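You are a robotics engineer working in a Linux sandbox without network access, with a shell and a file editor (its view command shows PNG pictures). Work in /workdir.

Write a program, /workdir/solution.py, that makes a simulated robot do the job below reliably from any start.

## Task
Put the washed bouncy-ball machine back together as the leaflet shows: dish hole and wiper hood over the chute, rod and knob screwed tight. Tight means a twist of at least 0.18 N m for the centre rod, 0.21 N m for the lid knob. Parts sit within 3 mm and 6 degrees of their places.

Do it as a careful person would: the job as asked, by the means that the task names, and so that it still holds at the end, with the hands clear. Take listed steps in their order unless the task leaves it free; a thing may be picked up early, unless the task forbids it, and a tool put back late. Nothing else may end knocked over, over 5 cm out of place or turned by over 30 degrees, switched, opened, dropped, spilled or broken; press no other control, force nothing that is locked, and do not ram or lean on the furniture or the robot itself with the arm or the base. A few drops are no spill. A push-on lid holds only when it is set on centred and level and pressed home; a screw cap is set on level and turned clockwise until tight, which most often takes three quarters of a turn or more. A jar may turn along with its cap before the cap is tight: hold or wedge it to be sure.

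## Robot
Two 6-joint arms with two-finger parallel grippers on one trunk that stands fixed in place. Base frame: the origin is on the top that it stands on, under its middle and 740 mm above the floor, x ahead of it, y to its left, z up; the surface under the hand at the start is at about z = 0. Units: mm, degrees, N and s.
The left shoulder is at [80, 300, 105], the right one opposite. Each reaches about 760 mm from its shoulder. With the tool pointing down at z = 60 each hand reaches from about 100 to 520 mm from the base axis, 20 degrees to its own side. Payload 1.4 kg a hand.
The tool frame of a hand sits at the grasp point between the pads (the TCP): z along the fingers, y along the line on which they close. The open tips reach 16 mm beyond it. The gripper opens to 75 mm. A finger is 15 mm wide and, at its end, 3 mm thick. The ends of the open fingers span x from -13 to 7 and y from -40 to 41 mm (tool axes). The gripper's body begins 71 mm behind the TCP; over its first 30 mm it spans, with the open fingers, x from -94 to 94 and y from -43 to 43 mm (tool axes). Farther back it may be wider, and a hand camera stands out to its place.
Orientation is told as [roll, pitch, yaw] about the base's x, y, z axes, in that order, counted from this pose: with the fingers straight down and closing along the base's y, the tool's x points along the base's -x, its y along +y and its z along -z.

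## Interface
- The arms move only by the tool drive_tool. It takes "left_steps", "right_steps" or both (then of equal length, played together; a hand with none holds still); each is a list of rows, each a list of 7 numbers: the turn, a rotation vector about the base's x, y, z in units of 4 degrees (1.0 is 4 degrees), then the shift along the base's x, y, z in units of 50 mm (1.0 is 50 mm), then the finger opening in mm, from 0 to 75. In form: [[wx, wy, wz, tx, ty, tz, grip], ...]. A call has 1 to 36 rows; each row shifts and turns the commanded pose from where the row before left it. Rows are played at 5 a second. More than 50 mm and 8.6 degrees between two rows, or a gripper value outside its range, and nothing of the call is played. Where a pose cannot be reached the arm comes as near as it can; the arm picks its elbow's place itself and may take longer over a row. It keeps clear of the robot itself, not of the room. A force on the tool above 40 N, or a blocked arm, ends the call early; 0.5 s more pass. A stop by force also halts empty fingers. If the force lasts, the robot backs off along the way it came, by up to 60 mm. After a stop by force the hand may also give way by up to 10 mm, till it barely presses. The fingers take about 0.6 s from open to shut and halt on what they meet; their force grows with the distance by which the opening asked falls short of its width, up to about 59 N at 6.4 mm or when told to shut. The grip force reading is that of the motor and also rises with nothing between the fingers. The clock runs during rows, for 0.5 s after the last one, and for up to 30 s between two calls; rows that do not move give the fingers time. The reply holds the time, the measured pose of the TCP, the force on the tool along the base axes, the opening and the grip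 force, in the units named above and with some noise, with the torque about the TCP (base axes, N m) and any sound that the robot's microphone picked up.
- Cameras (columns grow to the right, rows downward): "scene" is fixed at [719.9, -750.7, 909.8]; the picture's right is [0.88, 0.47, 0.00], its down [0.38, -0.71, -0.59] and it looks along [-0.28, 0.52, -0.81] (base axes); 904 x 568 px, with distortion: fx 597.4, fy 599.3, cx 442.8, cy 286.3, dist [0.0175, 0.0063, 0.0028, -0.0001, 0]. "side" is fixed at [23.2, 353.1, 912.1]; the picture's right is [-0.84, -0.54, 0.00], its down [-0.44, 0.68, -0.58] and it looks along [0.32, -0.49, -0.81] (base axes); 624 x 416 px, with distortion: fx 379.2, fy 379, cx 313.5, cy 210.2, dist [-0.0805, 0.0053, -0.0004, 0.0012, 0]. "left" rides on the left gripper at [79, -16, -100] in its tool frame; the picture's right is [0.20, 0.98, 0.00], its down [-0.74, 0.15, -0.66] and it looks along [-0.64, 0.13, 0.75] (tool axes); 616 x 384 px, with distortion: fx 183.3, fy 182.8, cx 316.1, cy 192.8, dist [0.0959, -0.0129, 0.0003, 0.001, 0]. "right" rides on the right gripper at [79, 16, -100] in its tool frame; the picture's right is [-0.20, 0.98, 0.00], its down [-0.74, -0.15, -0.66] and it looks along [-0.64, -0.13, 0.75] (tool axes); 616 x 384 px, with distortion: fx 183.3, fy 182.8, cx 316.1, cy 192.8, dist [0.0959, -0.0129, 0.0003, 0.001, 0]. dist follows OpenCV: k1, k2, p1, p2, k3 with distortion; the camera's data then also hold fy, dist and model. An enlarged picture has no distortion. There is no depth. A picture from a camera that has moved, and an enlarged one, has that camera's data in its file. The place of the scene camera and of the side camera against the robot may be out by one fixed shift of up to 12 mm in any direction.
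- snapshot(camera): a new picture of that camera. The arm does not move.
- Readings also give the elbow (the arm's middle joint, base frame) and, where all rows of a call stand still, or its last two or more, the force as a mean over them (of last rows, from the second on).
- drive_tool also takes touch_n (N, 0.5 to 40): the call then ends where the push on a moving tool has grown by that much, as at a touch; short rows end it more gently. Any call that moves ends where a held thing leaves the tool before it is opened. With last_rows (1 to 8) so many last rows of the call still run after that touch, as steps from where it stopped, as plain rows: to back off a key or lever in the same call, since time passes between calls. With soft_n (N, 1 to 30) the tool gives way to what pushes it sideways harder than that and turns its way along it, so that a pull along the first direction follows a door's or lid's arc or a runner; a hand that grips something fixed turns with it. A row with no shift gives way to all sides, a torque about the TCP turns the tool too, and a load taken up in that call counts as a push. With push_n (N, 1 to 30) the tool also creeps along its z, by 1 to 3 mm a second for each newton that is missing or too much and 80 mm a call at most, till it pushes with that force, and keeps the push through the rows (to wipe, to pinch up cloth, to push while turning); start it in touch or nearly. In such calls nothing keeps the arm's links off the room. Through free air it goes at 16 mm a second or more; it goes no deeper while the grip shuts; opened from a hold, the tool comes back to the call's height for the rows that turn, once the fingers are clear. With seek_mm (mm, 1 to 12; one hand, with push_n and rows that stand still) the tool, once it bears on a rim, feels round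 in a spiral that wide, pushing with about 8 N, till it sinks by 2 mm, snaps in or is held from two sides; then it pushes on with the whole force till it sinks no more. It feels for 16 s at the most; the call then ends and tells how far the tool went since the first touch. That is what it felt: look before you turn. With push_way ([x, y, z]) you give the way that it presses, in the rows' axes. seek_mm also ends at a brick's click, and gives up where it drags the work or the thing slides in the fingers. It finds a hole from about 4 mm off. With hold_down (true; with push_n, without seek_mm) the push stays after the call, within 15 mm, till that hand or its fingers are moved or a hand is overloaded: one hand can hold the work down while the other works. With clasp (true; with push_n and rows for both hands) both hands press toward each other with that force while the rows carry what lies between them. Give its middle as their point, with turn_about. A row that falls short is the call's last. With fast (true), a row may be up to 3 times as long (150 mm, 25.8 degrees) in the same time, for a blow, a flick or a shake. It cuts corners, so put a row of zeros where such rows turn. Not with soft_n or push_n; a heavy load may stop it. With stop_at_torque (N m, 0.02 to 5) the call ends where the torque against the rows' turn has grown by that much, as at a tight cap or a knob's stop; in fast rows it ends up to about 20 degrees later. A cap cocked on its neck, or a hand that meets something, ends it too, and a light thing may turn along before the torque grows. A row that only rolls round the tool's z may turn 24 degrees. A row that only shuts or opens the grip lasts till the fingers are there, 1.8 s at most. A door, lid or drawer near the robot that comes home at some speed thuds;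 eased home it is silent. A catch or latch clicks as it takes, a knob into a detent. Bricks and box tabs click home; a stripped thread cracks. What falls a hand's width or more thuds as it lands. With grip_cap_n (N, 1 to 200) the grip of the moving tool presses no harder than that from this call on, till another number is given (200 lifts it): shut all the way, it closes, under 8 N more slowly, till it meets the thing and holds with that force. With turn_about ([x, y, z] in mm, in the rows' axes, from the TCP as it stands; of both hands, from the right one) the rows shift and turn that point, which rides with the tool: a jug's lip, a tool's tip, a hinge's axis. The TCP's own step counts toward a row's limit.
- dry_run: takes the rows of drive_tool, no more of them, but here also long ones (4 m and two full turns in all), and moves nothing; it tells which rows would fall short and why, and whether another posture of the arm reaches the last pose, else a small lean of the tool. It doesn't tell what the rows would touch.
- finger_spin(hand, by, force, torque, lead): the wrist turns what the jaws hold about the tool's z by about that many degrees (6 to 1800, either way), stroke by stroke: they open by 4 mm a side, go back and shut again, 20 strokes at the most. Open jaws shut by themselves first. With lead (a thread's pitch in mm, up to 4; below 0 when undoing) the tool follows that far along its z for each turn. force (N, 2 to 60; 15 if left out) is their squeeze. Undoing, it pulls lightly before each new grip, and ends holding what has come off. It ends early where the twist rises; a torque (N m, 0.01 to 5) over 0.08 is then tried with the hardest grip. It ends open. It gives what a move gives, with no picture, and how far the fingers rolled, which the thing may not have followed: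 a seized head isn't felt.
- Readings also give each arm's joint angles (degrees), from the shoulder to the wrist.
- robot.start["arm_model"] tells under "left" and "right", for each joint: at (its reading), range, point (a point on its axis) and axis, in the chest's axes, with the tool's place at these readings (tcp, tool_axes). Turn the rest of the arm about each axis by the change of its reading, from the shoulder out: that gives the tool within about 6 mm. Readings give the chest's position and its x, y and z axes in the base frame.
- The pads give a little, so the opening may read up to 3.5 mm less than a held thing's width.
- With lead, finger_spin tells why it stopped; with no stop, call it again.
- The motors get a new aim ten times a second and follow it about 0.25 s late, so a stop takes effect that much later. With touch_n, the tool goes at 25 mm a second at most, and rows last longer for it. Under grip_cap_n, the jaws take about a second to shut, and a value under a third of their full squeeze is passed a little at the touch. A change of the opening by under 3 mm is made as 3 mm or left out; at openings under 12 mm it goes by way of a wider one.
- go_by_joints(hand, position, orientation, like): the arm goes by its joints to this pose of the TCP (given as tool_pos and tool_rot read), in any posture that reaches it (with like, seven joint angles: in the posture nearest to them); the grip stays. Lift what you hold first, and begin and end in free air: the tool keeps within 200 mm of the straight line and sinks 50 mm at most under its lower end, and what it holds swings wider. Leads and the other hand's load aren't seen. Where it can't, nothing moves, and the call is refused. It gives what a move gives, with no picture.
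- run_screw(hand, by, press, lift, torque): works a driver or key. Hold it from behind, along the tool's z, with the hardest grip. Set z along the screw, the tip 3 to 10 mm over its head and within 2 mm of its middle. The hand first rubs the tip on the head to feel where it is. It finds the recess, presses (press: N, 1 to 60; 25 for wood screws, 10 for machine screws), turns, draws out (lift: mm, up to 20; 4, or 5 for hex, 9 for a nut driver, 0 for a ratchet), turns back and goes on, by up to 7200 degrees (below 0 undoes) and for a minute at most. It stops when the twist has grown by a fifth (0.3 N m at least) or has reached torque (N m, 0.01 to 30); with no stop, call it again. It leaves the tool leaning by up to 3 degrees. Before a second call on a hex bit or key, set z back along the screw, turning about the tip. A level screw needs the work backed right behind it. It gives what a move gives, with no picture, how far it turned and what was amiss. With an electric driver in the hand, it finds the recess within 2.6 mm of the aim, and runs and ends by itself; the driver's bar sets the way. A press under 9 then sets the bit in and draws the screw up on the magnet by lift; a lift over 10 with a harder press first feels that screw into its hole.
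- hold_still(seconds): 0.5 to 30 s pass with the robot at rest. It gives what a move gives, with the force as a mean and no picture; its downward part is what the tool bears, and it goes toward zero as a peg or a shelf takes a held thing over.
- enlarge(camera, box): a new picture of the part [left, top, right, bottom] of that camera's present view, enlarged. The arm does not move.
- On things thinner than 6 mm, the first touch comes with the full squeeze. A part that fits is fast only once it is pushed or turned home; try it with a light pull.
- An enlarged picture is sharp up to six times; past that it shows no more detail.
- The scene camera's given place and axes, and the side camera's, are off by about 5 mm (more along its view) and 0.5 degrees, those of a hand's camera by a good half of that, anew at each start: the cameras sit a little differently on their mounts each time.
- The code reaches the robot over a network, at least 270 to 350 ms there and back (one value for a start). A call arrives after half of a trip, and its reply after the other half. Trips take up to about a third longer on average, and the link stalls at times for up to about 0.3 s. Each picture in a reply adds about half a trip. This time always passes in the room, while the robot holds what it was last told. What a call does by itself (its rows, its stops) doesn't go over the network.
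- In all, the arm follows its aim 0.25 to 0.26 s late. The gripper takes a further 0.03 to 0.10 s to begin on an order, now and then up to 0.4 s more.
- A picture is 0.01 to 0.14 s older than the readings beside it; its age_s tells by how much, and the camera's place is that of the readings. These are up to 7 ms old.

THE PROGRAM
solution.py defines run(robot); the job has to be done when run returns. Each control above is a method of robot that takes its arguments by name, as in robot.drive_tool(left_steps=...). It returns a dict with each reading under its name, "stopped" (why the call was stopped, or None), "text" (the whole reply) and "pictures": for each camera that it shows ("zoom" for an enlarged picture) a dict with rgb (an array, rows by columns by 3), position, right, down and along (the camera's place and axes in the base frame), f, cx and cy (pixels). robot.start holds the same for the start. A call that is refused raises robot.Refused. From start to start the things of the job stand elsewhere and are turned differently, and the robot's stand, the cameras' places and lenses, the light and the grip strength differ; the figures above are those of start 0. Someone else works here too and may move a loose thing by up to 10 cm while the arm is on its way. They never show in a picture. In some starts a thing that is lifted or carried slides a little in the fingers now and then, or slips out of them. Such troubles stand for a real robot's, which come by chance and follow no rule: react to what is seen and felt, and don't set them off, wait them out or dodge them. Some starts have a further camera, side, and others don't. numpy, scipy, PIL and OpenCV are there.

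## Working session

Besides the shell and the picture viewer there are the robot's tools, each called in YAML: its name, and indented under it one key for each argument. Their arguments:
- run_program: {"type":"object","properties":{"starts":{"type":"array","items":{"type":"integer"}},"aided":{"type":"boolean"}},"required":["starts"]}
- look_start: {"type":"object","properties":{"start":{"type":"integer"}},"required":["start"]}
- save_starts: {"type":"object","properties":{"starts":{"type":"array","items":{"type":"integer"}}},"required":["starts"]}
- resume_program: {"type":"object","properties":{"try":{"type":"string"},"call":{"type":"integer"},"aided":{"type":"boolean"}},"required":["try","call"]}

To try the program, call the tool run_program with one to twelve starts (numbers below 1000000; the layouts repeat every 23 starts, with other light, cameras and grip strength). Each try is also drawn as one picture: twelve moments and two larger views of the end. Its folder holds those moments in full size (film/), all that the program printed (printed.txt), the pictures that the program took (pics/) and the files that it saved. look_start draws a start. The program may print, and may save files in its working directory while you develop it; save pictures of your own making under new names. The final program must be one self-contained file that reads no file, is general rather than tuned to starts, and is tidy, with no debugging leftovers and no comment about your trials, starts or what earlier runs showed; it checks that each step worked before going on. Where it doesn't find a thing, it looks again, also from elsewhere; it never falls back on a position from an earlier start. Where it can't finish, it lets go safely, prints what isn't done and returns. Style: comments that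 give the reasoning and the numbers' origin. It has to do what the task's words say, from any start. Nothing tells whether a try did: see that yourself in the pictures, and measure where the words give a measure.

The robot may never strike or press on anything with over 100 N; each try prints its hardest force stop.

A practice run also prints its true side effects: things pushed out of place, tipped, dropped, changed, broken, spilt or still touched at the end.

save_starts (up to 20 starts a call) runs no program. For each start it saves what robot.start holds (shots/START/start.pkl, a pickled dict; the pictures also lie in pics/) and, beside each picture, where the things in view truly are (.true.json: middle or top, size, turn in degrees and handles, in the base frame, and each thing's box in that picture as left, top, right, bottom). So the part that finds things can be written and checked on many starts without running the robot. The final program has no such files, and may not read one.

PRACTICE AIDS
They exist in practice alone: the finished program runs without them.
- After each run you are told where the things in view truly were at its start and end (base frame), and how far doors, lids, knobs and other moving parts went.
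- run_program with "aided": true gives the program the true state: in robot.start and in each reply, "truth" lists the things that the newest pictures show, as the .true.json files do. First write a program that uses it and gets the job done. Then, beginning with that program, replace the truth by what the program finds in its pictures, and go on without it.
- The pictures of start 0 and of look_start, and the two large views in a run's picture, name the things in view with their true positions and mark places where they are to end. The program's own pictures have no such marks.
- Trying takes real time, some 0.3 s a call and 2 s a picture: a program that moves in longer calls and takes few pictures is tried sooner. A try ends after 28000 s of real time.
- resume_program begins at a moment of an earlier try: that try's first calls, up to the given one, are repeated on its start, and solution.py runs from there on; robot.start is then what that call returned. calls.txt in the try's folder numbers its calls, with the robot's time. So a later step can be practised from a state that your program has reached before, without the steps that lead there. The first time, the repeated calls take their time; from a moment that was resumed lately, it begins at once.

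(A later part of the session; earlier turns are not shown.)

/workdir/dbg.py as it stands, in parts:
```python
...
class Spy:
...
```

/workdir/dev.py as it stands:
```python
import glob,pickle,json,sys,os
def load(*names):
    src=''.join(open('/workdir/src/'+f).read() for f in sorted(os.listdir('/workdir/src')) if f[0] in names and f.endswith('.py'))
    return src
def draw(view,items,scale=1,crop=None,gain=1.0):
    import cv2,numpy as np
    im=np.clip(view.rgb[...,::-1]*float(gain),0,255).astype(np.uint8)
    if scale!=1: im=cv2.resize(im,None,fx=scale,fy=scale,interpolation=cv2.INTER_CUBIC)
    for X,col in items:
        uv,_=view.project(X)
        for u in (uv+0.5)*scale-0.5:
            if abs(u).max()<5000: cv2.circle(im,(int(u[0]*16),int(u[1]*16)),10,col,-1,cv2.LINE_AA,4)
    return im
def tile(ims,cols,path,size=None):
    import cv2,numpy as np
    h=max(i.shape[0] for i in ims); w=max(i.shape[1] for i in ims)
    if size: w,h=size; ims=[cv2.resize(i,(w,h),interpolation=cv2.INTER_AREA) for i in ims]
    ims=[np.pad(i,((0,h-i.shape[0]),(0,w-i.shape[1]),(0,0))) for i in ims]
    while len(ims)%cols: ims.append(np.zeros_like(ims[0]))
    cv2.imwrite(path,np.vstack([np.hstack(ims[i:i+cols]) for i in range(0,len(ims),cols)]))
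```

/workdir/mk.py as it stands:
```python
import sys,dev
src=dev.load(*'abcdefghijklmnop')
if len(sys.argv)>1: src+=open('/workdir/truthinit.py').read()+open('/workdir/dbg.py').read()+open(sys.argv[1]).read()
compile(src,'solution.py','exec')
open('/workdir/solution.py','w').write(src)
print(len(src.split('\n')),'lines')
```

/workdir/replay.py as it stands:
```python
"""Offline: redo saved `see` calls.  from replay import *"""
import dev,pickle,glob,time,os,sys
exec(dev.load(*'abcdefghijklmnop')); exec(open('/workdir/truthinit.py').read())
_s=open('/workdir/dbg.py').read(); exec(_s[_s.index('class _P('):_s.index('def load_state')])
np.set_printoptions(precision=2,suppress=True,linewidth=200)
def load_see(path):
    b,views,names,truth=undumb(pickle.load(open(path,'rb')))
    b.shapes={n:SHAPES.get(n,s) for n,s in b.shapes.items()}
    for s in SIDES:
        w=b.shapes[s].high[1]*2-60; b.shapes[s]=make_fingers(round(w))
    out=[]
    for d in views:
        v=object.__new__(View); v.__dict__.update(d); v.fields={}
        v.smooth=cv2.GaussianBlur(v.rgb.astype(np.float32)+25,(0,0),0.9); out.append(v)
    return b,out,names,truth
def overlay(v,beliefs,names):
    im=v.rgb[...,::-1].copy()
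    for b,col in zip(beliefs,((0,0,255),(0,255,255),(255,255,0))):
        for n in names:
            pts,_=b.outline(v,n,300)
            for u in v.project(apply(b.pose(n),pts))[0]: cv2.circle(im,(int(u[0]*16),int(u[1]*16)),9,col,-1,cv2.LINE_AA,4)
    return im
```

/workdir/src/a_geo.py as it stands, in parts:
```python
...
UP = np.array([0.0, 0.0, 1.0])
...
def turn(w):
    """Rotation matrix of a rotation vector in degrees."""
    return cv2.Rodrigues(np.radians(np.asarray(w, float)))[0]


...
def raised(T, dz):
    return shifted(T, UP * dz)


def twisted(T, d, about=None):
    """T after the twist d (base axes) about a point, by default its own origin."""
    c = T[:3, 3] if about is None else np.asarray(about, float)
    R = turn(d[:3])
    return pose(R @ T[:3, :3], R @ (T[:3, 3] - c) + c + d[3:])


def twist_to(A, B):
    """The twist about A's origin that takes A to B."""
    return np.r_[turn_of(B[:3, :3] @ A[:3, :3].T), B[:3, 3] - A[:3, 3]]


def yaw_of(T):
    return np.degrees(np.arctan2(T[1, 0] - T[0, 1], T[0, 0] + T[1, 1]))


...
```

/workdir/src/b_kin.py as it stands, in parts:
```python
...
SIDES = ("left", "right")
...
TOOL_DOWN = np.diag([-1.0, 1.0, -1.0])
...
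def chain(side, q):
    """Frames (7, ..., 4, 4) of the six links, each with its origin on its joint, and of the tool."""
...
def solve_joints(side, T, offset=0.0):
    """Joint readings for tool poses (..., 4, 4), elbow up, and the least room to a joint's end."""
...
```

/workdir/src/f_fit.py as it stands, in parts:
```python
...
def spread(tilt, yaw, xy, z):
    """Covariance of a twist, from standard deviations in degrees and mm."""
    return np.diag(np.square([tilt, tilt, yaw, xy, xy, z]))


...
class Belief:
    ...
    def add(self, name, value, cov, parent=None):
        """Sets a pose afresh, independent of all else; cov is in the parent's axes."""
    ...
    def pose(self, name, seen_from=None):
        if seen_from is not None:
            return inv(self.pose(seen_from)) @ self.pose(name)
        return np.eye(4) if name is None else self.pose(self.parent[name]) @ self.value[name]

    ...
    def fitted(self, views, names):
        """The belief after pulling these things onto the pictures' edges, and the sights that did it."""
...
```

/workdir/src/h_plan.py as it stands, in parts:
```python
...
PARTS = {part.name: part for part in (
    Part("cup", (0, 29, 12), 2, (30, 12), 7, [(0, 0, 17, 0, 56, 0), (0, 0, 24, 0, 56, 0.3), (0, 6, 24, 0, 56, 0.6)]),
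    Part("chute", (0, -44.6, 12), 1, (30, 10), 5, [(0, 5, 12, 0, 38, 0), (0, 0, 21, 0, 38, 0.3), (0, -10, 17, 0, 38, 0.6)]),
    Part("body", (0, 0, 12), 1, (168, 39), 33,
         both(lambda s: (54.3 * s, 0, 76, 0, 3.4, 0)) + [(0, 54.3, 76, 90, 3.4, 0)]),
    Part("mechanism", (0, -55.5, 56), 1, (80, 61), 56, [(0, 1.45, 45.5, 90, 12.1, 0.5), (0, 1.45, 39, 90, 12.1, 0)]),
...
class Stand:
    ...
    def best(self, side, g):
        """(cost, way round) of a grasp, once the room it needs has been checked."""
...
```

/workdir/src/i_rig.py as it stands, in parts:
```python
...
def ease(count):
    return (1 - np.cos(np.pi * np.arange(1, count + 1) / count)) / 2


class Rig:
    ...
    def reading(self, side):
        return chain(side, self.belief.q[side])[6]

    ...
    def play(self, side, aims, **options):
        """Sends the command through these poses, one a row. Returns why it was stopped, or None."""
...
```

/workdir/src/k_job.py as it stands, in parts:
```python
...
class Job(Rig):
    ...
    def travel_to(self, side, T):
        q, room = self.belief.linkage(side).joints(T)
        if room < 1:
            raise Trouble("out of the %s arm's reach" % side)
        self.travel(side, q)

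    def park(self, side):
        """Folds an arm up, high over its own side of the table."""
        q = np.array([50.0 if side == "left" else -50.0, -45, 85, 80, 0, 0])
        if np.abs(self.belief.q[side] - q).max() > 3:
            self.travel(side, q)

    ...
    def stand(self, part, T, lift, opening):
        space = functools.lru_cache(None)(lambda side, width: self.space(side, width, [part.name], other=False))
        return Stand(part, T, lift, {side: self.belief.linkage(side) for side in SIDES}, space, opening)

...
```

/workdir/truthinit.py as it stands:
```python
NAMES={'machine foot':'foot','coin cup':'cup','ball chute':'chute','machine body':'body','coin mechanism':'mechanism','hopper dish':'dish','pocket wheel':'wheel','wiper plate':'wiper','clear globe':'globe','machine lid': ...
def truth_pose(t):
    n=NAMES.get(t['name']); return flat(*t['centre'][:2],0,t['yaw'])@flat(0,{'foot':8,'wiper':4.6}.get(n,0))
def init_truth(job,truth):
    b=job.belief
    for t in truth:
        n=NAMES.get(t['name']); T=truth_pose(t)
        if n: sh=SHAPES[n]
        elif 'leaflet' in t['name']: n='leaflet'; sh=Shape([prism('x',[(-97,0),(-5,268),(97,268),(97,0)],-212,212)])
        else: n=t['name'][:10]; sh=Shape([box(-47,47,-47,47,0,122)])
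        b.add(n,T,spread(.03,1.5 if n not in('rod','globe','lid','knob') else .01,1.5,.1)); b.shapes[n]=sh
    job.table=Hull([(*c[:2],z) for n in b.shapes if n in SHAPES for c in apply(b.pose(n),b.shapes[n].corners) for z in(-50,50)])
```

```bash
cd /workdir; cat > /tmp/t.py <<'EOF'
from replay import *
import json
class R: pass
def mk(S):
    r=R(); r.start=pickle.load(open(f'shots/{S}/start.pkl','rb')); tr={}
    for f in glob.glob(f'shots/{S}/pics/*.true.json'):
        for t in json.load(open(f))['things']: tr[t['name']]=t
    j=Job(r); init_truth(j,tr.values()); return j
for S in range(23):
    j=mk(S); F=j.belief.pose('foot'); line='%2d foot(%d,%d,%d)'%(S,F[0,3],F[1,3],yaw_of(F))
    for n,p in PARTS.items():
        if n not in j.belief.at: line+=' %s:??'%n[:4]; continue
        here=j.stand(p,j.belief.pose(n),60,'wide'); seat=j.stand(p,F@p.seat,p.stations[0],'loose')
        c=[[sum(np.isfinite(e.best(s,g)[0]) for g in range(len(p.grasps))) for s in SIDES] for e in (here,seat)]
        if min(sum(c[0]),sum(c[1]))<4: line+=' %s(%d,%d):%d/%d>%d/%d'%(n[:4],*j.belief.pose(n)[:2,3],*c[0],*c[1])
        j.belief.add(n,p.seat,spread(1,1,1,1),'foot'); j.machine.append(n)
    print(line,flush=True)
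print({n:len(p.grasps) for n,p in PARTS.items()})
EOF
python3 - < /tmp/t.py
```

```text
 0 foot(293,-191,-118) glob(682,-430):0/2>0/2
 1 foot(179,-53,152)
 2 foot(280,-14,-87) cup(490,99):0/0>3/0 chut(96,38):2/1>17/15
 3 foot(372,84,90) chut(162,136):24/27>1/0 glob(435,-406):0/10>2/0
 4 foot(378,-185,-178) chut(534,-189):0/0>9/5 glob(475,-574):0/8>0/2 lid(95,-511):0/9>0/3 knob(442,-27):6/9>0/3
 5 foot(298,-90,-179) body(601,-53):2/1>5/8 glob(333,-604):0/10>0/2
 6 foot(310,58,-87) cup(137,122):35/30>3/0 glob(429,-380):0/12>2/0
 7 foot(305,222,-3) body(616,289):3/0>4/1 glob(342,-262):2/12>2/0 lid(138,-164):7/9>3/0 knob(481,72):7/3>3/0
 8 foot(292,-158,76) chut(547,-32):6/0>0/3 wipe(533,-138):0/0>4/12 glob(389,-597):0/8>0/2
 9 foot(318,56,-96) cup(250,354):48/0>0/3 glob(410,-247):0/12>2/0
10 foot(315,-35,-91) cup(128,-79):30/42>0/0 glob(380,-345):0/12>0/2
11 foot(309,-171,20) wipe(452,-611):0/1>3/5 glob(329,-643):0/8>0/2
12 foot(345,-86,-90) cup(361,104):54/24>0/0 glob(465,-459):0/8>0/2
13 foot(225,349,92) cup(195,212):47/18>3/0 chut(377,509):18/0>3/0 body(501,352):5/0>0/0 mech(363,317):25/0>0/0 wipe(333,192):22/3>3/0 glob(355,-151):6/12>0/0 lid(154,-105):9/9>2/0 knob(303,90):9/9>2/0
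14 foot(349,13,85) chut(516,6):0/9>0/0 glob(455,-426):0/10>0/0
15 foot(317,-200,-125) wipe(623,-219):0/0>2/9 glob(733,-410):0/0>0/2 lid(479,-528):0/7>0/3 knob(511,62):6/2>0/3
16 foot(336,-50,100) chut(555,93):0/2>0/1 glob(370,-565):0/10>0/2
17 foot(261,15,180) cup(535,80):0/0>0/9
18 foot(305,-220,-90) glob(183,-604):0/12>0/2 lid(232,-381):0/9>0/3 knob(412,-457):0/9>0/3
19 foot(322,-132,98) cup(582,-129):0/0>33/15 chut(252,6):18/13>0/2 glob(401,-523):0/10>0/2
20 foot(265,-101,83) chut(472,-29):7/0>0/3 glob(297,-513):0/12>0/2 knob(570,41):2/1>2/3
21 foot(277,-92,-104) chut(538,-76):0/0>10/17 glob(449,-491):0/8>0/2
22 foot(309,193,-94) cup(188,315):1/0>6/0 glob(332,-63):8/12>2/0 lid(217,-218):4/9>3/0
{'cup': 60, 'chute': 60, 'body': 48, 'mechanism': 38, 'dish': 192, 'wheel': 240, 'wiper': 39, 'rod': 20, 'globe': 12, 'lid': 10, 'knob': 10}
```

```bash
cd /workdir; sed -n '/insert #43/,/#61/p' runs/014_start11/log.txt | grep drive | cut -c1-150; cat > /tmp/t.py <<'EOF'
from replay import *
ims=[]
for f in ['014_start11/v/0055','014_start11/v/0057','011_start5/v/0051','011_start5/v/0055']:
    b,views,names,truth=load_see('runs/'+f+'.pkl')
    tr,sights=b.fitted(views,names); v=views[0]
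    print(f,twist_to(PARTS['chute'].seat,tr.pose('chute','foot')))
    ims+= [overlay(v,[tr],names), np.clip(v.rgb[...,::-1]*1.6,0,255).astype(np.uint8)]
dev.tile(ims,2,'view/a.png')
EOF
python3 - < /tmp/t.py
```

```text
  #44 t101 drive_tool r rows=36  pos [411.0, -104.9, 163.9] F [0.2, 1.8, -0.2] M [-0.06, 0.01, -0.07] w 37.4  
  #45 t109 drive_tool r rows=36  pos [364.3, -244.9, 89.6] F [4.6, 0.7, 0.4] M [-0.11, 0.05, -0.04] w 37.4  
  #46 t111 drive_tool r rows=6  pos [328.6, -224.6, 79.8] F [1.8, -0.3, -0.8] M [-0.02, 0.04, -0.02] w 37.4  
  #48 t114 drive_tool r rows=10  pos [330.5, -221.6, 60.3] F [-0.1, -0.8, -0.6] M [0.03, 0.0, -0.03] w 37.4  
  #50 t118 drive_tool r rows=8  pos [326.9, -221.9, 55.8] F [0.4, -0.4, -0.1] M [0.02, 0.04, 0.0] w 37.4  
  #52 t121 drive_tool r rows=9  pos [327.0, -222.1, 56.1] F [-0.5, -0.8, 0.0] M [0.0, 0.01, -0.01] w 37.4  
  #54 t124 drive_tool r rows=9  pos [326.5, -222.4, 54.7] F [1.1, -0.3, -0.8] M [0.0, 0.0, 0.02] w 37.4  
  #56 t128 drive_tool r rows=9  pos [328.1, -221.3, 51.4] F [5.0, -2.8, 8.2] M [0.16, 0.26, 0.1] w 37.4  
  #58 t130 drive_tool r rows=5  pos [327.1, -221.0, 52.1] F [0.7, -0.9, 0.6] M [0.0, 0.09, -0.01] w 37.4  
  #59 t132 drive_tool r rows=3  pos [327.1, -221.3, 52.1] F [0.5, 0.4, 0.6] M [-0.04, 0.06, 0.02] w 45.5  
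  #60 t135 drive_tool r rows=9  pos [328.2, -221.5, 79.2] F [-0.1, 0.2, -0.1] M [-0.02, 0.02, -0.01] w 45.5  
014_start11/v/0055 [-0.03  0.11  0.05 -1.79  1.27  9.25]
014_start11/v/0057 [ 0.89 -0.51 -0.52 -0.6   2.29  6.61]
011_start5/v/0051 [ 0.52 -0.15 -0.28  0.49 -0.15  0.56]
011_start5/v/0055 [ 0.28 -0.22 -0.14  0.59 -0.86  0.55]
```

View /workdir/view/a.png

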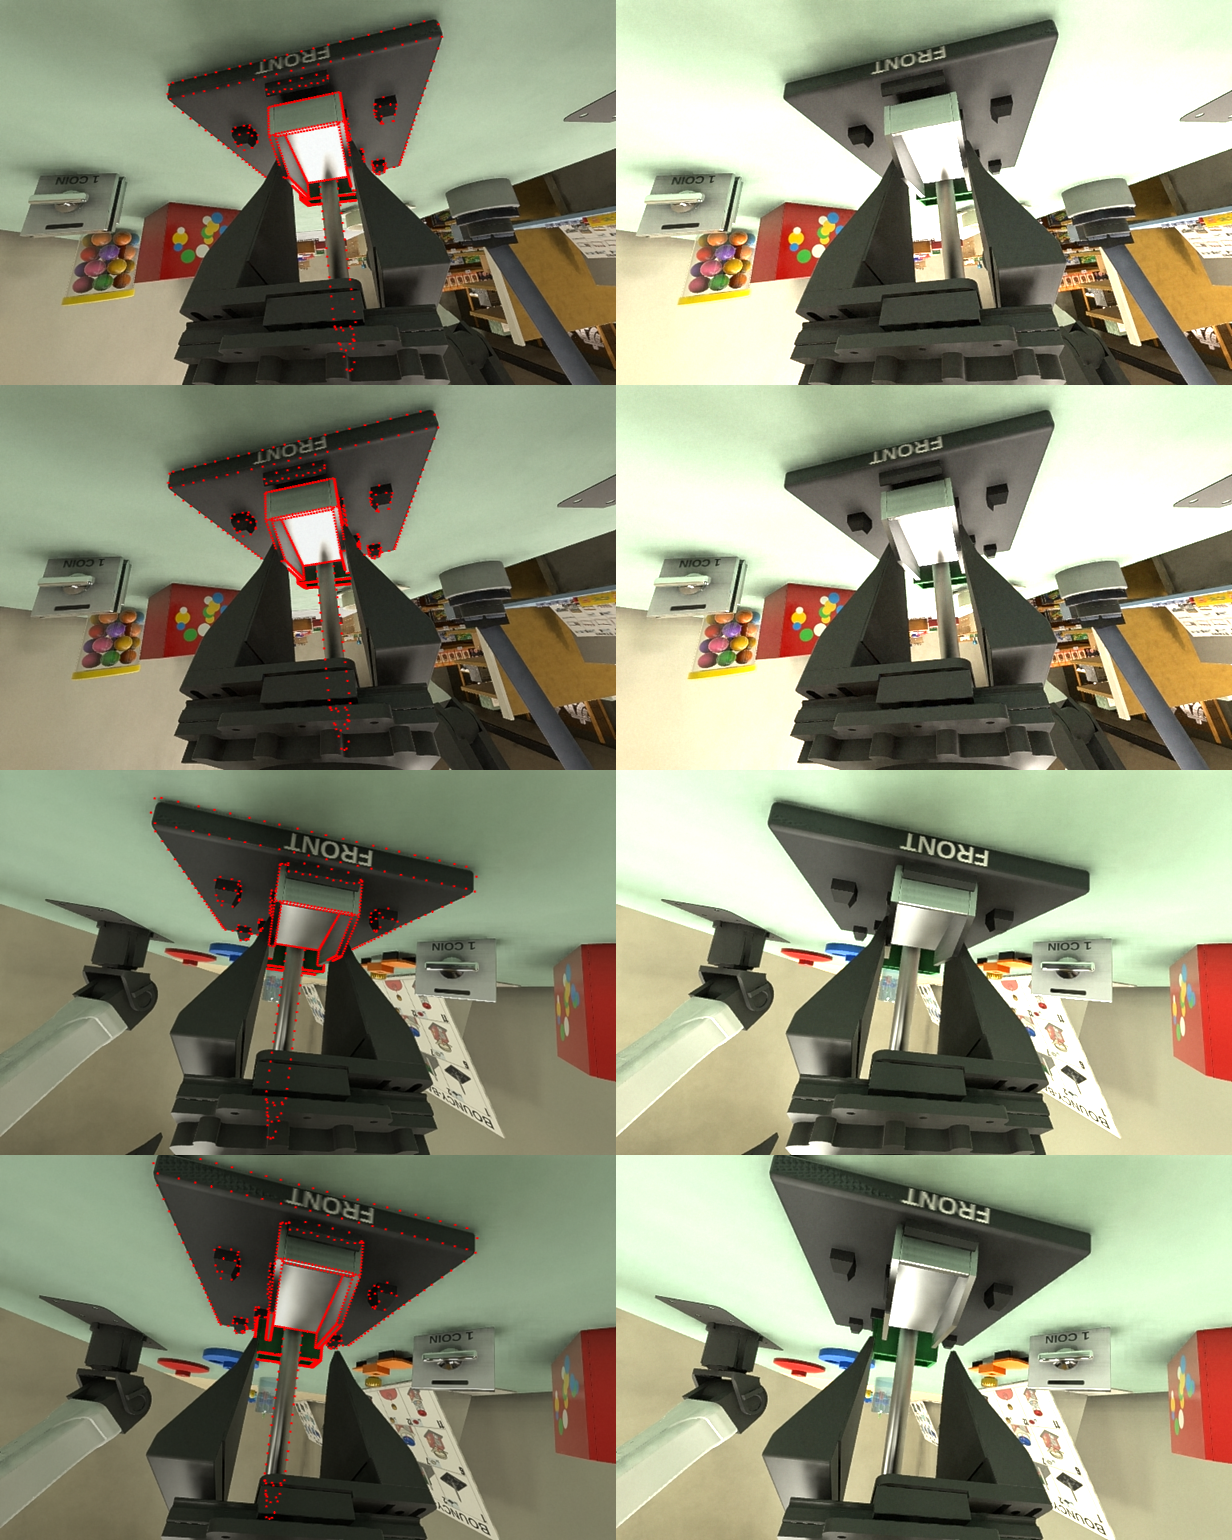

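```bash
cd /workdir; cat > prog_fr.py <<'EOF'

def run(robot):
    job = Job(Spy(robot)); init_truth(job, robot.start['truth'])
    job.park('left'); job.park('right')
    rng = np.random.default_rng(0); side = 'right'; out = []
    for k, (p, yaw, lean) in enumerate((((330, -200, 230), 20, 35), ((420, -20, 240), 10, 45), ((330, -330, 120), -50, 0))):
        T0 = pose(turn(UP * yaw) @ turn([0, -lean, 0]) @ TOOL_DOWN, p)
        job.travel_to(side, T0)
        for method in ('plain', 'hop', 'hopq', 'd2', 'd4', 'd2s'):
            for i in range(6):
                T = twisted(T0, rng.uniform(-1, 1, 6) * [1, 1, 1, 3, 3, 3])
                q = solve_joints(side, T)[0]; q0 = solve_joints(side, job.aim[side])[0]
                dq = solve_joints(side, raised(T, 7))[0] - q
                s = np.where(np.abs(dq) > 0.1, np.sign(dq), 1)
                line = lambda a, b, n: list(a + np.outer(ease(n), b - a))
                pat = np.array([1, 1, -1, 1, -1, 1]) * [.8, .8, .8, 1, 1, 1]
                if method == 'plain': Q = line(q0, q, 4)
                if method == 'hop': Q = line(q0, q + dq, 4) + line(q + dq, q, 4)
                if method == 'hopq': h = s * np.maximum(np.abs(dq), 1.1); Q = line(q0, q + h, 3) + [q + h] + line(q + h, q, 5)
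                if method == 'd2': Q = line(q0, q, 2) + [q + pat * (-1) ** j * (1 - j / 10) for j in range(10)] + [q]
                if method == 'd2s': Q = line(q0, q, 2) + [q + pat * (-1) ** j * (1.6 - j / 10) for j in range(16)] + [q]
                if method == 'd4': Q = line(q0, q, 2) + [q + pat * (-1) ** (j // 2) * (0.8 - j // 2 / 10) for j in range(16)] + [q]
                job.play(side, list(chain(side, np.array(Q))[6]) + [T])
                a = (job.belief.q[side] - q, twist_to(T, job.reading(side)))
                T2 = raised(T, -12); job.play(side, [raised(T, -12 * t) for t in ease(6)] + [T2])
                out.append((k, method, s, *a, job.belief.q[side] - solve_joints(side, T2)[0], twist_to(T2, job.reading(side))))
                job.play(side, [twisted(T0, rng.uniform(-1, 1, 6) * [1, 1, 1, 3, 3, 3])] * 2)
    pickle.dump(out, open('fr.pkl', 'wb'))
EOF
python3 mk.py prog_fr.py; python3 mock.py 0
```

```text
1510 lines
```

run_program:
  starts: [1,7]
  aided: true

```text
start 1: the program crashed; ended at 0 s after 0 calls; force stops 0; side effects: none; picture: runs/015_start1/film.png
truly, at the start (base frame, mm): machine foot middle [183.0, -46.0, 82.0], turned 152.0 degrees; coin cup middle [181.0, 278.0, 18.0], turned 7.0 degrees; ball chute middle [509.0, 77.0, 17.0], turned -22.0 degrees; machine body middle [602.0, 251.0, 50.0], turned 30.0 degrees; coin mechanism middle [375.0, 246.0, 27.0], turned 105.0 degrees; hopper dish middle [177.0, 418.0, 19.0], turned 88.0 degrees; pocket wheel middle [230.0, 140.0, 12.0], turned 91.0 degrees; wiper plate middle [385.0, -3.0, 12.0], turned 74.0 degrees; clear globe middle [427.0, -248.0, 50.0], turned -89.0 degrees; machine lid middle [243.0, -312.0, 16.0], turned -109.0 degrees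; centre rod middle [365.0, -146.0, 58.0], turned -106.0 degrees; lid knob middle [356.0, 106.0, 10.0], turned 135.0 degrees; ball machine leaflet middle [656.0, -199.0, 133.0], turned -88.0 degrees; sealed jar of bouncy balls middle [670.0, 480.0, 61.0], turned -90.0 degrees
truly, at the end (base frame, mm): machine foot middle [183.0, -46.0, 82.0], turned 152.0 degrees; coin cup middle [181.0, 278.0, 18.0], turned 7.0 degrees; ball chute middle [509.0, 77.0, 17.0], turned -22.0 degrees; machine body middle [602.0, 251.0, 50.0], turned 30.0 degrees; coin mechanism middle [375.0, 246.0, 27.0], turned 105.0 degrees; hopper dish middle [177.0, 418.0, 19.0], turned 88.0 degrees; pocket wheel middle [230.0, 140.0, 12.0], turned 91.0 degrees; wiper plate middle [385.0, -3.0, 12.0], turned 74.0 degrees; clear globe middle [427.0, -248.0, 50.0], turned -89.0 degrees; machine lid middle [243.0, -312.0, 16.0], turned -109.0 degrees; centre rod middle [365.0, -146.0, 58.0], turned -106.0 degrees; lid knob middle [356.0, 106.0, 10.0], turned 135.0 degrees; ball machine leaflet middle [656.0, -199.0, 133.0], turned -88.0 degrees; sealed jar of bouncy balls middle [670.0, 480.0, 61.0], turned -90.0 degrees
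Traceback (most recent call last):
  File "solution.py", line 1485, in run
    job.park('left'); job.park('right')
    ~~~~~~~~^^^^^^^^
  File "solution.py", line 1436, in g
    r = f(self, *a, **k)
  File "solution.py", line 1221, in park
    self.travel(side, q)
    ~~~~~~~~~~~^^^^^^^^^
  File "solution.py", line 1206, in travel
    raise Trouble("no free way for the %s arm" % side)
<run_path>.Trouble: no free way for the left arm

start 7: the program ran to its end; ended at 790 s after 329 calls; force stops 0; side effects: none; picture: runs/015_start7/film.png
truly, at the start (base frame, mm): machine foot middle [305.0, 215.0, 82.0], turned -3.0 degrees; coin cup middle [366.0, 579.0, 18.0], turned 35.0 degrees; ball chute middle [342.0, 58.0, 17.0], turned 157.0 degrees; machine body middle [616.0, 289.0, 50.0], turned 179.0 degrees; coin mechanism middle [109.0, 149.0, 27.0], turned -77.0 degrees; hopper dish middle [289.0, 398.0, 19.0], turned 11.0 degrees; pocket wheel middle [151.0, 10.0, 12.0], turned 179.0 degrees; wiper plate middle [349.0, -75.0, 12.0], turned -12.0 degrees; clear globe middle [342.0, -262.0, 50.0], turned -22.0 degrees; machine lid middle [138.0, -164.0, 16.0], turned -176.0 degrees; centre rod middle [471.0, 21.0, 58.0], turned -65.0 degrees; lid knob middle [481.0, 72.0, 10.0], turned 104.0 degrees; ball machine leaflet middle [642.0, -107.0, 133.0], turned -93.0 degrees; sealed jar of bouncy balls middle [670.0, 580.0, 61.0], turned -90.0 degrees
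truly, at the end (base frame, mm): machine foot middle [305.0, 215.0, 82.0], turned -3.0 degrees; coin cup middle [366.0, 579.0, 18.0], turned 35.0 degrees; ball chute middle [342.0, 58.0, 17.0], turned 157.0 degrees; machine body middle [616.0, 289.0, 50.0], turned 179.0 degrees; coin mechanism middle [109.0, 149.0, 27.0], turned -77.0 degrees; hopper dish middle [289.0, 398.0, 19.0], turned 11.0 degrees; pocket wheel middle [151.0, 10.0, 12.0], turned 179.0 degrees; wiper plate middle [349.0, -75.0, 12.0], turned -12.0 degrees; clear globe middle [344.0, -265.0, 50.0], turned -22.0 degrees; machine lid middle [138.0, -164.0, 16.0], turned -176.0 degrees; centre rod middle [471.0, 21.0, 58.0], turned -65.0 degrees; lid knob middle [481.0, 72.0, 10.0], turned 104.0 degrees; ball machine leaflet middle [642.0, -107.0, 133.0], turned -93.0 degrees
```

```bash
cd /workdir; cat > /tmp/t.py <<'EOF'
from replay import *
D=pickle.load(open('runs/015_start7/fr.pkl','rb'))
for k in range(3):
    for m in ('plain','hop','hopq','d2','d2s','d4'):
        E=[d for d in D if d[:2]==(k,m)]; A=[np.array([d[i] for d in E]) for i in range(2,7)]
        print(k,'%-5s'%m,'q mean',A[1].mean(0),'sd',A[1].std(0),'xyz sd',A[2].std(0)[3:],'| down dq',(A[3]-A[1]).mean(0),'dxyz',(A[4]-A[2]).mean(0)[3:],A[4].std(0)[3:])
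    print('  s',A[0][0])
EOF
python3 - < /tmp/t.py | sed 's/  */ /g'
```

```text
0 plain q mean [-0.21 0.04 0.17 -0.16 -0.1 -0.21] sd [0.18 0.24 0.18 0.16 0.21 0.23] xyz sd [1.03 0.52 1.29] | down dq [ 0.06 0.19 -0.34 0.41 0. -0.04] dxyz [-0.52 0.1 0.37] [0.38 0.13 0.3 ]
0 hop q mean [-0.18 0.13 -0.03 0.15 -0.18 -0.08] sd [0.07 0.12 0.16 0.13 0.15 0.13] xyz sd [0.35 0.27 0.64] | down dq [ 0.01 0.08 -0.07 0.06 -0. -0.03] dxyz [ 0.05 0.08 -0.07] [0.35 0.25 0.42]
0 hopq q mean [ 0.12 0.35 -0.34 0.38 0.17 0.07] sd [0.14 0.09 0.12 0.11 0.24 0.11] xyz sd [0.3 0.28 0.49] | down dq [-0.15 0.01 -0.01 -0.01 -0.15 -0.14] dxyz [ 0.23 -0.4 0.07] [0.17 0.38 0.48]
0 d2 q mean [ 0.01 0.13 0.08 -0.02 0.01 -0.06] sd [0.07 0.09 0.06 0.09 0.08 0.09] xyz sd [0.45 0.44 0.24] | down dq [ 0.02 0.12 -0.32 0.32 0.02 0. ] dxyz [-0.25 -0.05 0.77] [0.38 0.46 0.65]
0 d2s q mean [-0.05 0.04 0.08 -0.07 -0.04 -0.1 ] sd [0.05 0.06 0.13 0.14 0.07 0.08] xyz sd [0.34 0.22 0.33] | down dq [ 0.01 0.21 -0.23 0.3 -0.01 0.01] dxyz [-0.23 0.02 -0.15] [0.46 0.4 0.46]
0 d4 q mean [-0.05 0.07 0.11 -0.15 -0.06 -0.14] sd [0.13 0.08 0.07 0.1 0.12 0.12] xyz sd [0.58 0.63 0.37] | down dq [ 0.02 0.2 -0.18 0.27 0.01 0. ] dxyz [-0.22 -0.03 -0.33] [0.42 0.42 0.57]
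 s [ 1. 1. -1. 1. 1. 1.]
1 plain q mean [ 0. -0.03 0.25 -0.26 -0.02 -0.22] sd [0.12 0.24 0.38 0.41 0.16 0.17] xyz sd [0.57 0.52 1.17] | down dq [-0.03 0.39 -0.19 0.28 0.03 0.03] dxyz [ 0.32 -0.13 -2.32] [0.23 0.44 0.55]
1 hop q mean [-0.06 0.44 -0.2 0.18 -0.14 -0.02] sd [0.08 0.07 0.12 0.14 0.16 0.14] xyz sd [0.44 0.43 0.45] | down dq [-0. -0.01 0.06 -0.02 0.01 -0. ] dxyz [-0.05 -0.1 -0.23] [0.49 0.31 0.4 ]
1 hopq q mean [ 0.24 0.3 0.29 -0.11 0.32 0.25] sd [0.08 0.15 0.19 0.15 0.15 0.09] xyz sd [0.33 0.37 0.28] | down dq [-0.08 0.05 -0.26 0.12 -0.08 -0.05] dxyz [ 0.37 -0.23 0.88] [0.44 0.35 0.53]
1 d2 q mean [ 0.03 -0.06 0.4 -0.37 0.02 0.01] sd [0.08 0.16 0.31 0.26 0.09 0.11] xyz sd [0.25 0.67 1.3 ] | down dq [-0.03 0.43 -0.3 0.25 0.02 -0.01] dxyz [ 0.67 0.18 -1.87] [0.47 0.27 0.34]
1 d2s q mean [ 0.02 -0.2 0.79 -0.58 -0.09 0.03] sd [0.06 0.06 0.17 0.19 0.08 0.13] xyz sd [0.59 0.41 0.93] | down dq [-0.02 0.43 -0.45 0.41 0.04 0.01] dxyz [ 0.43 0.02 -1.25] [0.42 0.51 0.4 ]
1 d4 q mean [-0.01 -0.15 0.59 -0.48 -0.11 -0.04] sd [0.04 0.13 0.3 0.25 0.07 0.08] xyz sd [0.37 0.24 0.6 ] | down dq [ 0.01 0.41 -0.35 0.32 0.02 0.01] dxyz [ 0.28 0.32 -1.53] [0.4 0.6 0.54]
 s [ 1. 1. -1. 1. 1. 1.]
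2 plain q mean [ 0.17 -0.38 0.88 -0.82 -0.02 0.34] sd [0.12 0.4 0.36 0.31 0.2 0.19] xyz sd [0.46 0.48 0.33] | down dq [-0.03 0. -0.86 0.87 -0.18 -0.09] dxyz [0.17 0.3 3.85] [0.28 0.82 1.72]
2 hop q mean [ 0.05 -0.1 0.37 -0.25 -0.15 0.06] sd [0.1 0.16 0.08 0.08 0.13 0.18] xyz sd [0.24 0.37 0.75] | down dq [-0.05 -0.15 -0.47 0.4 -0.04 -0.03] dxyz [ 0.32 -0.22 2.68] [0.42 0.22 2.77]
2 hopq q mean [ 0.22 0.17 0.51 -0.36 0.13 0.37] sd [0.14 0.1 0.14 0.09 0.09 0.15] xyz sd [0.42 0.59 0.33] | down dq [-0.06 -0.27 -0.64 0.67 -0.68 -0.21] dxyz [0.22 1.55 4.37] [0.25 0.75 0.81]
2 d2 q mean [ 0.02 -0.11 0.66 -0.62 -0.13 0.04] sd [0.14 0.1 0.1 0.11 0.08 0.15] xyz sd [0.12 0.6 0.61] | down dq [-0. -0.15 -0.42 0.44 -0.17 -0.02] dxyz [0.03 0.48 2.62] [0.62 1.15 1.29]
2 d2s q mean [-0.11 -0.1 0.65 -0.62 -0.07 -0.03] sd [0.07 0.09 0.12 0.13 0.1 0.05] xyz sd [0.42 0.39 0.28] | down dq [-0. -0.19 -0.46 0.47 -0.05 -0.04] dxyz [-0. 0.1 2.9] [0.2 0.29 0.97]
2 d4 q mean [-0.05 -0.12 0.64 -0.65 -0.03 -0.16] sd [0.09 0.17 0.11 0.07 0.1 0.17] xyz sd [0.55 0.51 0.4 ] | down dq [-0.05 -0.12 -0.61 0.57 -0.17 -0.02] dxyz [0.32 0.18 3.27] [0.18 0.55 0.74]
 s [ 1. 1. -1. 1. 1. 1.]
```

```bash
cd /workdir; cat > prog_fr.py <<'EOF'

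def run(robot):
    job = Job(Spy(robot)); init_truth(job, robot.start['truth'])
    for s in SIDES:
        job.play(s, [raised(job.aim[s], 50 * t) for t in ease(5)])
    job.park('left'); job.park('right')
    rng = np.random.default_rng(0); out = []; hyst = []
    line = lambda a, b, n: list(a + np.outer(ease(n), b - a))
    for k, (side, p, yaw, lean) in enumerate((('right', (330, -200, 250), 20, 45), ('right', (440, -20, 250), 20, 50), ('left', (300, 300, 240), 0, 35))):
        if side == 'left': job.park('right')
        T0 = pose(turn(UP * yaw) @ turn([0, -lean, 0]) @ TOOL_DOWN, p)
        job.travel_to(side, T0)
        q = solve_joints(side, T0)[0]; L = []
        def go(Q): job.play(side, list(chain(side, np.array(Q + Q[-1:]))[6]))
        for s in (1, -1, 1, -1):
            pat = s * np.array([1, 1, -1, 1, -1, 1]) * 2.0
            go(line(solve_joints(side, job.aim[side])[0], q - pat, 3) + line(q - pat, q, 5)); L.append(q - job.belief.q[side])
        d = np.abs(L[0] + L[2] - L[1] - L[3]) / 4; mid = np.mean(L, 0); hyst.append((k, d, mid, np.abs(L[0] - L[2]), np.abs(L[1] - L[3])))
        for i in range(10):
            T = twisted(T0, rng.uniform(-1, 1, 6) * [.6, .6, .6, 1.5, 1.5, 1.5]); qg = solve_joints(side, T)[0]
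            go(line(solve_joints(side, job.aim[side])[0], qg + mid + d * np.clip((qg - job.belief.q[side]) / 0.15, -1, 1), 4))
            a = (job.belief.q[side] - qg, twist_to(T, job.reading(side)))
            if i % 3 == 2:
                T2 = raised(T, -8); q2 = solve_joints(side, T2)[0]
                go(line(solve_joints(side, job.aim[side])[0], q2 + mid + d * np.clip((q2 - job.belief.q[side]) / 0.15, -1, 1), 5))
                out.append((k, 'down', job.belief.q[side] - q2, twist_to(T2, job.reading(side))))
            out.append((k, 'ff', *a))
    pickle.dump((hyst, out), open('fr.pkl', 'wb'))
EOF
python3 mk.py prog_fr.py; python3 mock.py 0; python3 mock.py 5;python3 mock.py 11
```

```text
1510 lines
```

run_program:
  starts: [0,28,34]
  aided: true

```text
start 0: the program ran to its end; ended at 141 s after 59 calls; force stops 0; side effects: none; picture: runs/016_start0/film.png
truly, at the start (base frame, mm): machine foot middle [286.0, -188.0, 82.0], turned -118.0 degrees; coin cup middle [470.0, -169.0, 18.0], turned 143.0 degrees; ball chute middle [107.0, 50.0, 17.0], turned 13.0 degrees; machine body middle [481.0, 120.0, 50.0], turned 76.0 degrees; coin mechanism middle [367.0, -2.0, 27.0], turned 115.0 degrees; hopper dish middle [238.0, 179.0, 19.0], turned 71.0 degrees; pocket wheel middle [403.0, -331.0, 12.0], turned -37.0 degrees; wiper plate middle [510.0, -249.0, 12.0], turned -28.0 degrees; clear globe middle [682.0, -430.0, 50.0], turned -133.0 degrees; machine lid middle [516.0, -527.0, 16.0], turned -61.0 degrees; centre rod middle [643.0, -337.0, 58.0], turned -29.0 degrees; lid knob middle [579.0, -350.0, 10.0], turned -34.0 degrees; sealed jar of bouncy balls middle [346.0, 389.0, 61.0], turned -45.0 degrees
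truly, at the end (base frame, mm): machine foot middle [286.0, -188.0, 82.0], turned -118.0 degrees; coin cup middle [470.0, -169.0, 18.0], turned 143.0 degrees; ball chute middle [107.0, 50.0, 17.0], turned 13.0 degrees; machine body middle [481.0, 120.0, 50.0], turned 76.0 degrees; coin mechanism middle [367.0, -2.0, 27.0], turned 115.0 degrees; hopper dish middle [238.0, 179.0, 19.0], turned 71.0 degrees; pocket wheel middle [403.0, -331.0, 12.0], turned -37.0 degrees; wiper plate middle [510.0, -249.0, 12.0], turned -28.0 degrees; clear globe middle [682.0, -430.0, 50.0], turned -133.0 degrees; machine lid middle [516.0, -527.0, 16.0], turned -61.0 degrees; centre rod middle [643.0, -337.0, 58.0], turned -29.0 degrees; lid knob middle [579.0, -350.0, 10.0], turned -34.0 degrees; sealed jar of bouncy balls middle [346.0, 389.0, 61.0], turned -45.0 degrees

start 28: the program ran to its end; ended at 140 s after 59 calls; force stops 0; side effects: none; picture: runs/016_start28/film.png
truly, at the start (base frame, mm): machine foot middle [298.0, -83.0, 82.0], turned -179.0 degrees; coin cup middle [180.0, -179.0, 18.0], turned -22.0 degrees; ball chute middle [437.0, 145.0, 17.0], turned -107.0 degrees; machine body middle [601.0, -53.0, 50.0], turned -131.0 degrees; coin mechanism middle [449.0, -106.0, 27.0], turned -130.0 degrees; hopper dish middle [182.0, 123.0, 19.0], turned 180.0 degrees; pocket wheel middle [222.0, -358.0, 12.0], turned -154.0 degrees; wiper plate middle [441.0, -219.0, 12.0], turned 159.0 degrees; clear globe middle [333.0, -604.0, 50.0], turned -156.0 degrees; machine lid middle [83.0, -545.0, 16.0], turned 23.0 degrees; centre rod middle [482.0, -415.0, 58.0], turned -52.0 degrees; lid knob middle [505.0, -354.0, 10.0], turned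 169.0 degrees; sealed jar of bouncy balls middle [670.0, 180.0, 61.0], turned -90.0 degrees; ball machine leaflet middle [657.0, -487.0, 133.0], turned -91.0 degrees; red tape gun middle [229.0, 654.0, 29.0], turned 10.0 degrees
truly, at the end (base frame, mm): machine foot middle [298.0, -83.0, 82.0], turned -179.0 degrees; coin cup middle [180.0, -179.0, 18.0], turned -22.0 degrees; ball chute middle [437.0, 145.0, 17.0], turned -107.0 degrees; machine body middle [601.0, -53.0, 50.0], turned -131.0 degrees; coin mechanism middle [449.0, -106.0, 27.0], turned -130.0 degrees; hopper dish middle [182.0, 123.0, 19.0], turned 180.0 degrees; pocket wheel middle [222.0, -358.0, 12.0], turned -154.0 degrees; wiper plate middle [441.0, -219.0, 12.0], turned 159.0 degrees; clear globe middle [333.0, -604.0, 50.0], turned -156.0 degrees; machine lid middle [83.0, -545.0, 16.0], turned 23.0 degrees; centre rod middle [482.0, -415.0, 58.0], turned -52.0 degrees; lid knob middle [505.0, -354.0, 10.0], turned 169.0 degrees; red tape gun middle [229.0, 654.0, 29.0], turned 10.0 degrees; sealed jar of bouncy balls middle [670.0, 180.0, 61.0], turned -90.0 degrees

start 34: the program ran to its end; ended at 137 s after 59 calls; force stops 0; side effects: none; picture: runs/016_start34/film.png
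truly, at the start (base frame, mm): machine foot middle [312.0, -179.0, 82.0], turned 20.0 degrees; coin cup middle [139.0, -109.0, 18.0], turned 62.0 degrees; ball chute middle [336.0, 70.0, 17.0], turned 14.0 degrees; machine body middle [490.0, 75.0, 50.0], turned -130.0 degrees; coin mechanism middle [529.0, -101.0, 27.0], turned 2.0 degrees; hopper dish middle [154.0, 110.0, 19.0], turned 61.0 degrees; pocket wheel middle [258.0, -413.0, 12.0], turned -96.0 degrees; wiper plate middle [457.0, -612.0, 12.0], turned 83.0 degrees; clear globe middle [329.0, -643.0, 50.0], turned -6.0 degrees; machine lid middle [147.0, -572.0, 16.0], turned 88.0 degrees; centre rod middle [461.0, -492.0, 58.0], turned -110.0 degrees; lid knob middle [387.0, -356.0, 10.0], turned -178.0 degrees; sealed jar of bouncy balls middle [670.0, 180.0, 61.0], turned -90.0 degrees; ball machine leaflet middle [657.0, -502.0, 133.0], turned -90.0 degrees; red tape gun middle [229.0, 654.0, 29.0], turned 10.0 degrees
truly, at the end (base frame, mm): machine foot middle [312.0, -179.0, 82.0], turned 20.0 degrees; coin cup middle [139.0, -109.0, 18.0], turned 62.0 degrees; ball chute middle [336.0, 70.0, 17.0], turned 14.0 degrees; machine body middle [490.0, 75.0, 50.0], turned -130.0 degrees; coin mechanism middle [529.0, -101.0, 27.0], turned 2.0 degrees; hopper dish middle [154.0, 110.0, 19.0], turned 61.0 degrees; pocket wheel middle [258.0, -413.0, 12.0], turned -96.0 degrees; wiper plate middle [457.0, -612.0, 12.0], turned 83.0 degrees; clear globe middle [329.0, -643.0, 50.0], turned -6.0 degrees; machine lid middle [147.0, -572.0, 16.0], turned 88.0 degrees; centre rod middle [461.0, -492.0, 58.0], turned -110.0 degrees; lid knob middle [387.0, -356.0, 10.0], turned -178.0 degrees; red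 tape gun middle [229.0, 654.0, 29.0], turned 10.0 degrees; sealed jar of bouncy balls middle [670.0, 180.0, 61.0], turned -90.0 degrees
```

```bash
cd /workdir; ls; wc -l src/*.py
```

```text
armfit.pkl
armfit.py
armmodel.py
calib0.py
cams0.pkl
data0.py
dbg.py
dev.py
dims.json
dims.py
dims1.json
fingerfit.py
mk.py
mock.py
old
pics
plantest.py
prog_aided.py
prog_dry.py
prog_fr.py
prog_r.py
replay.py
runs
sheet.py
shots
solution.py
src
start0
truthinit.py
view
   82 src/a_geo.py
  100 src/b_kin.py
  139 src/c_shape.py
   97 src/d_parts.py
  100 src/e_view.py
  229 src/f_fit.py
  166 src/g_room.py
  111 src/h_plan.py
  123 src/i_rig.py
  212 src/k_job.py
 1359 total
```

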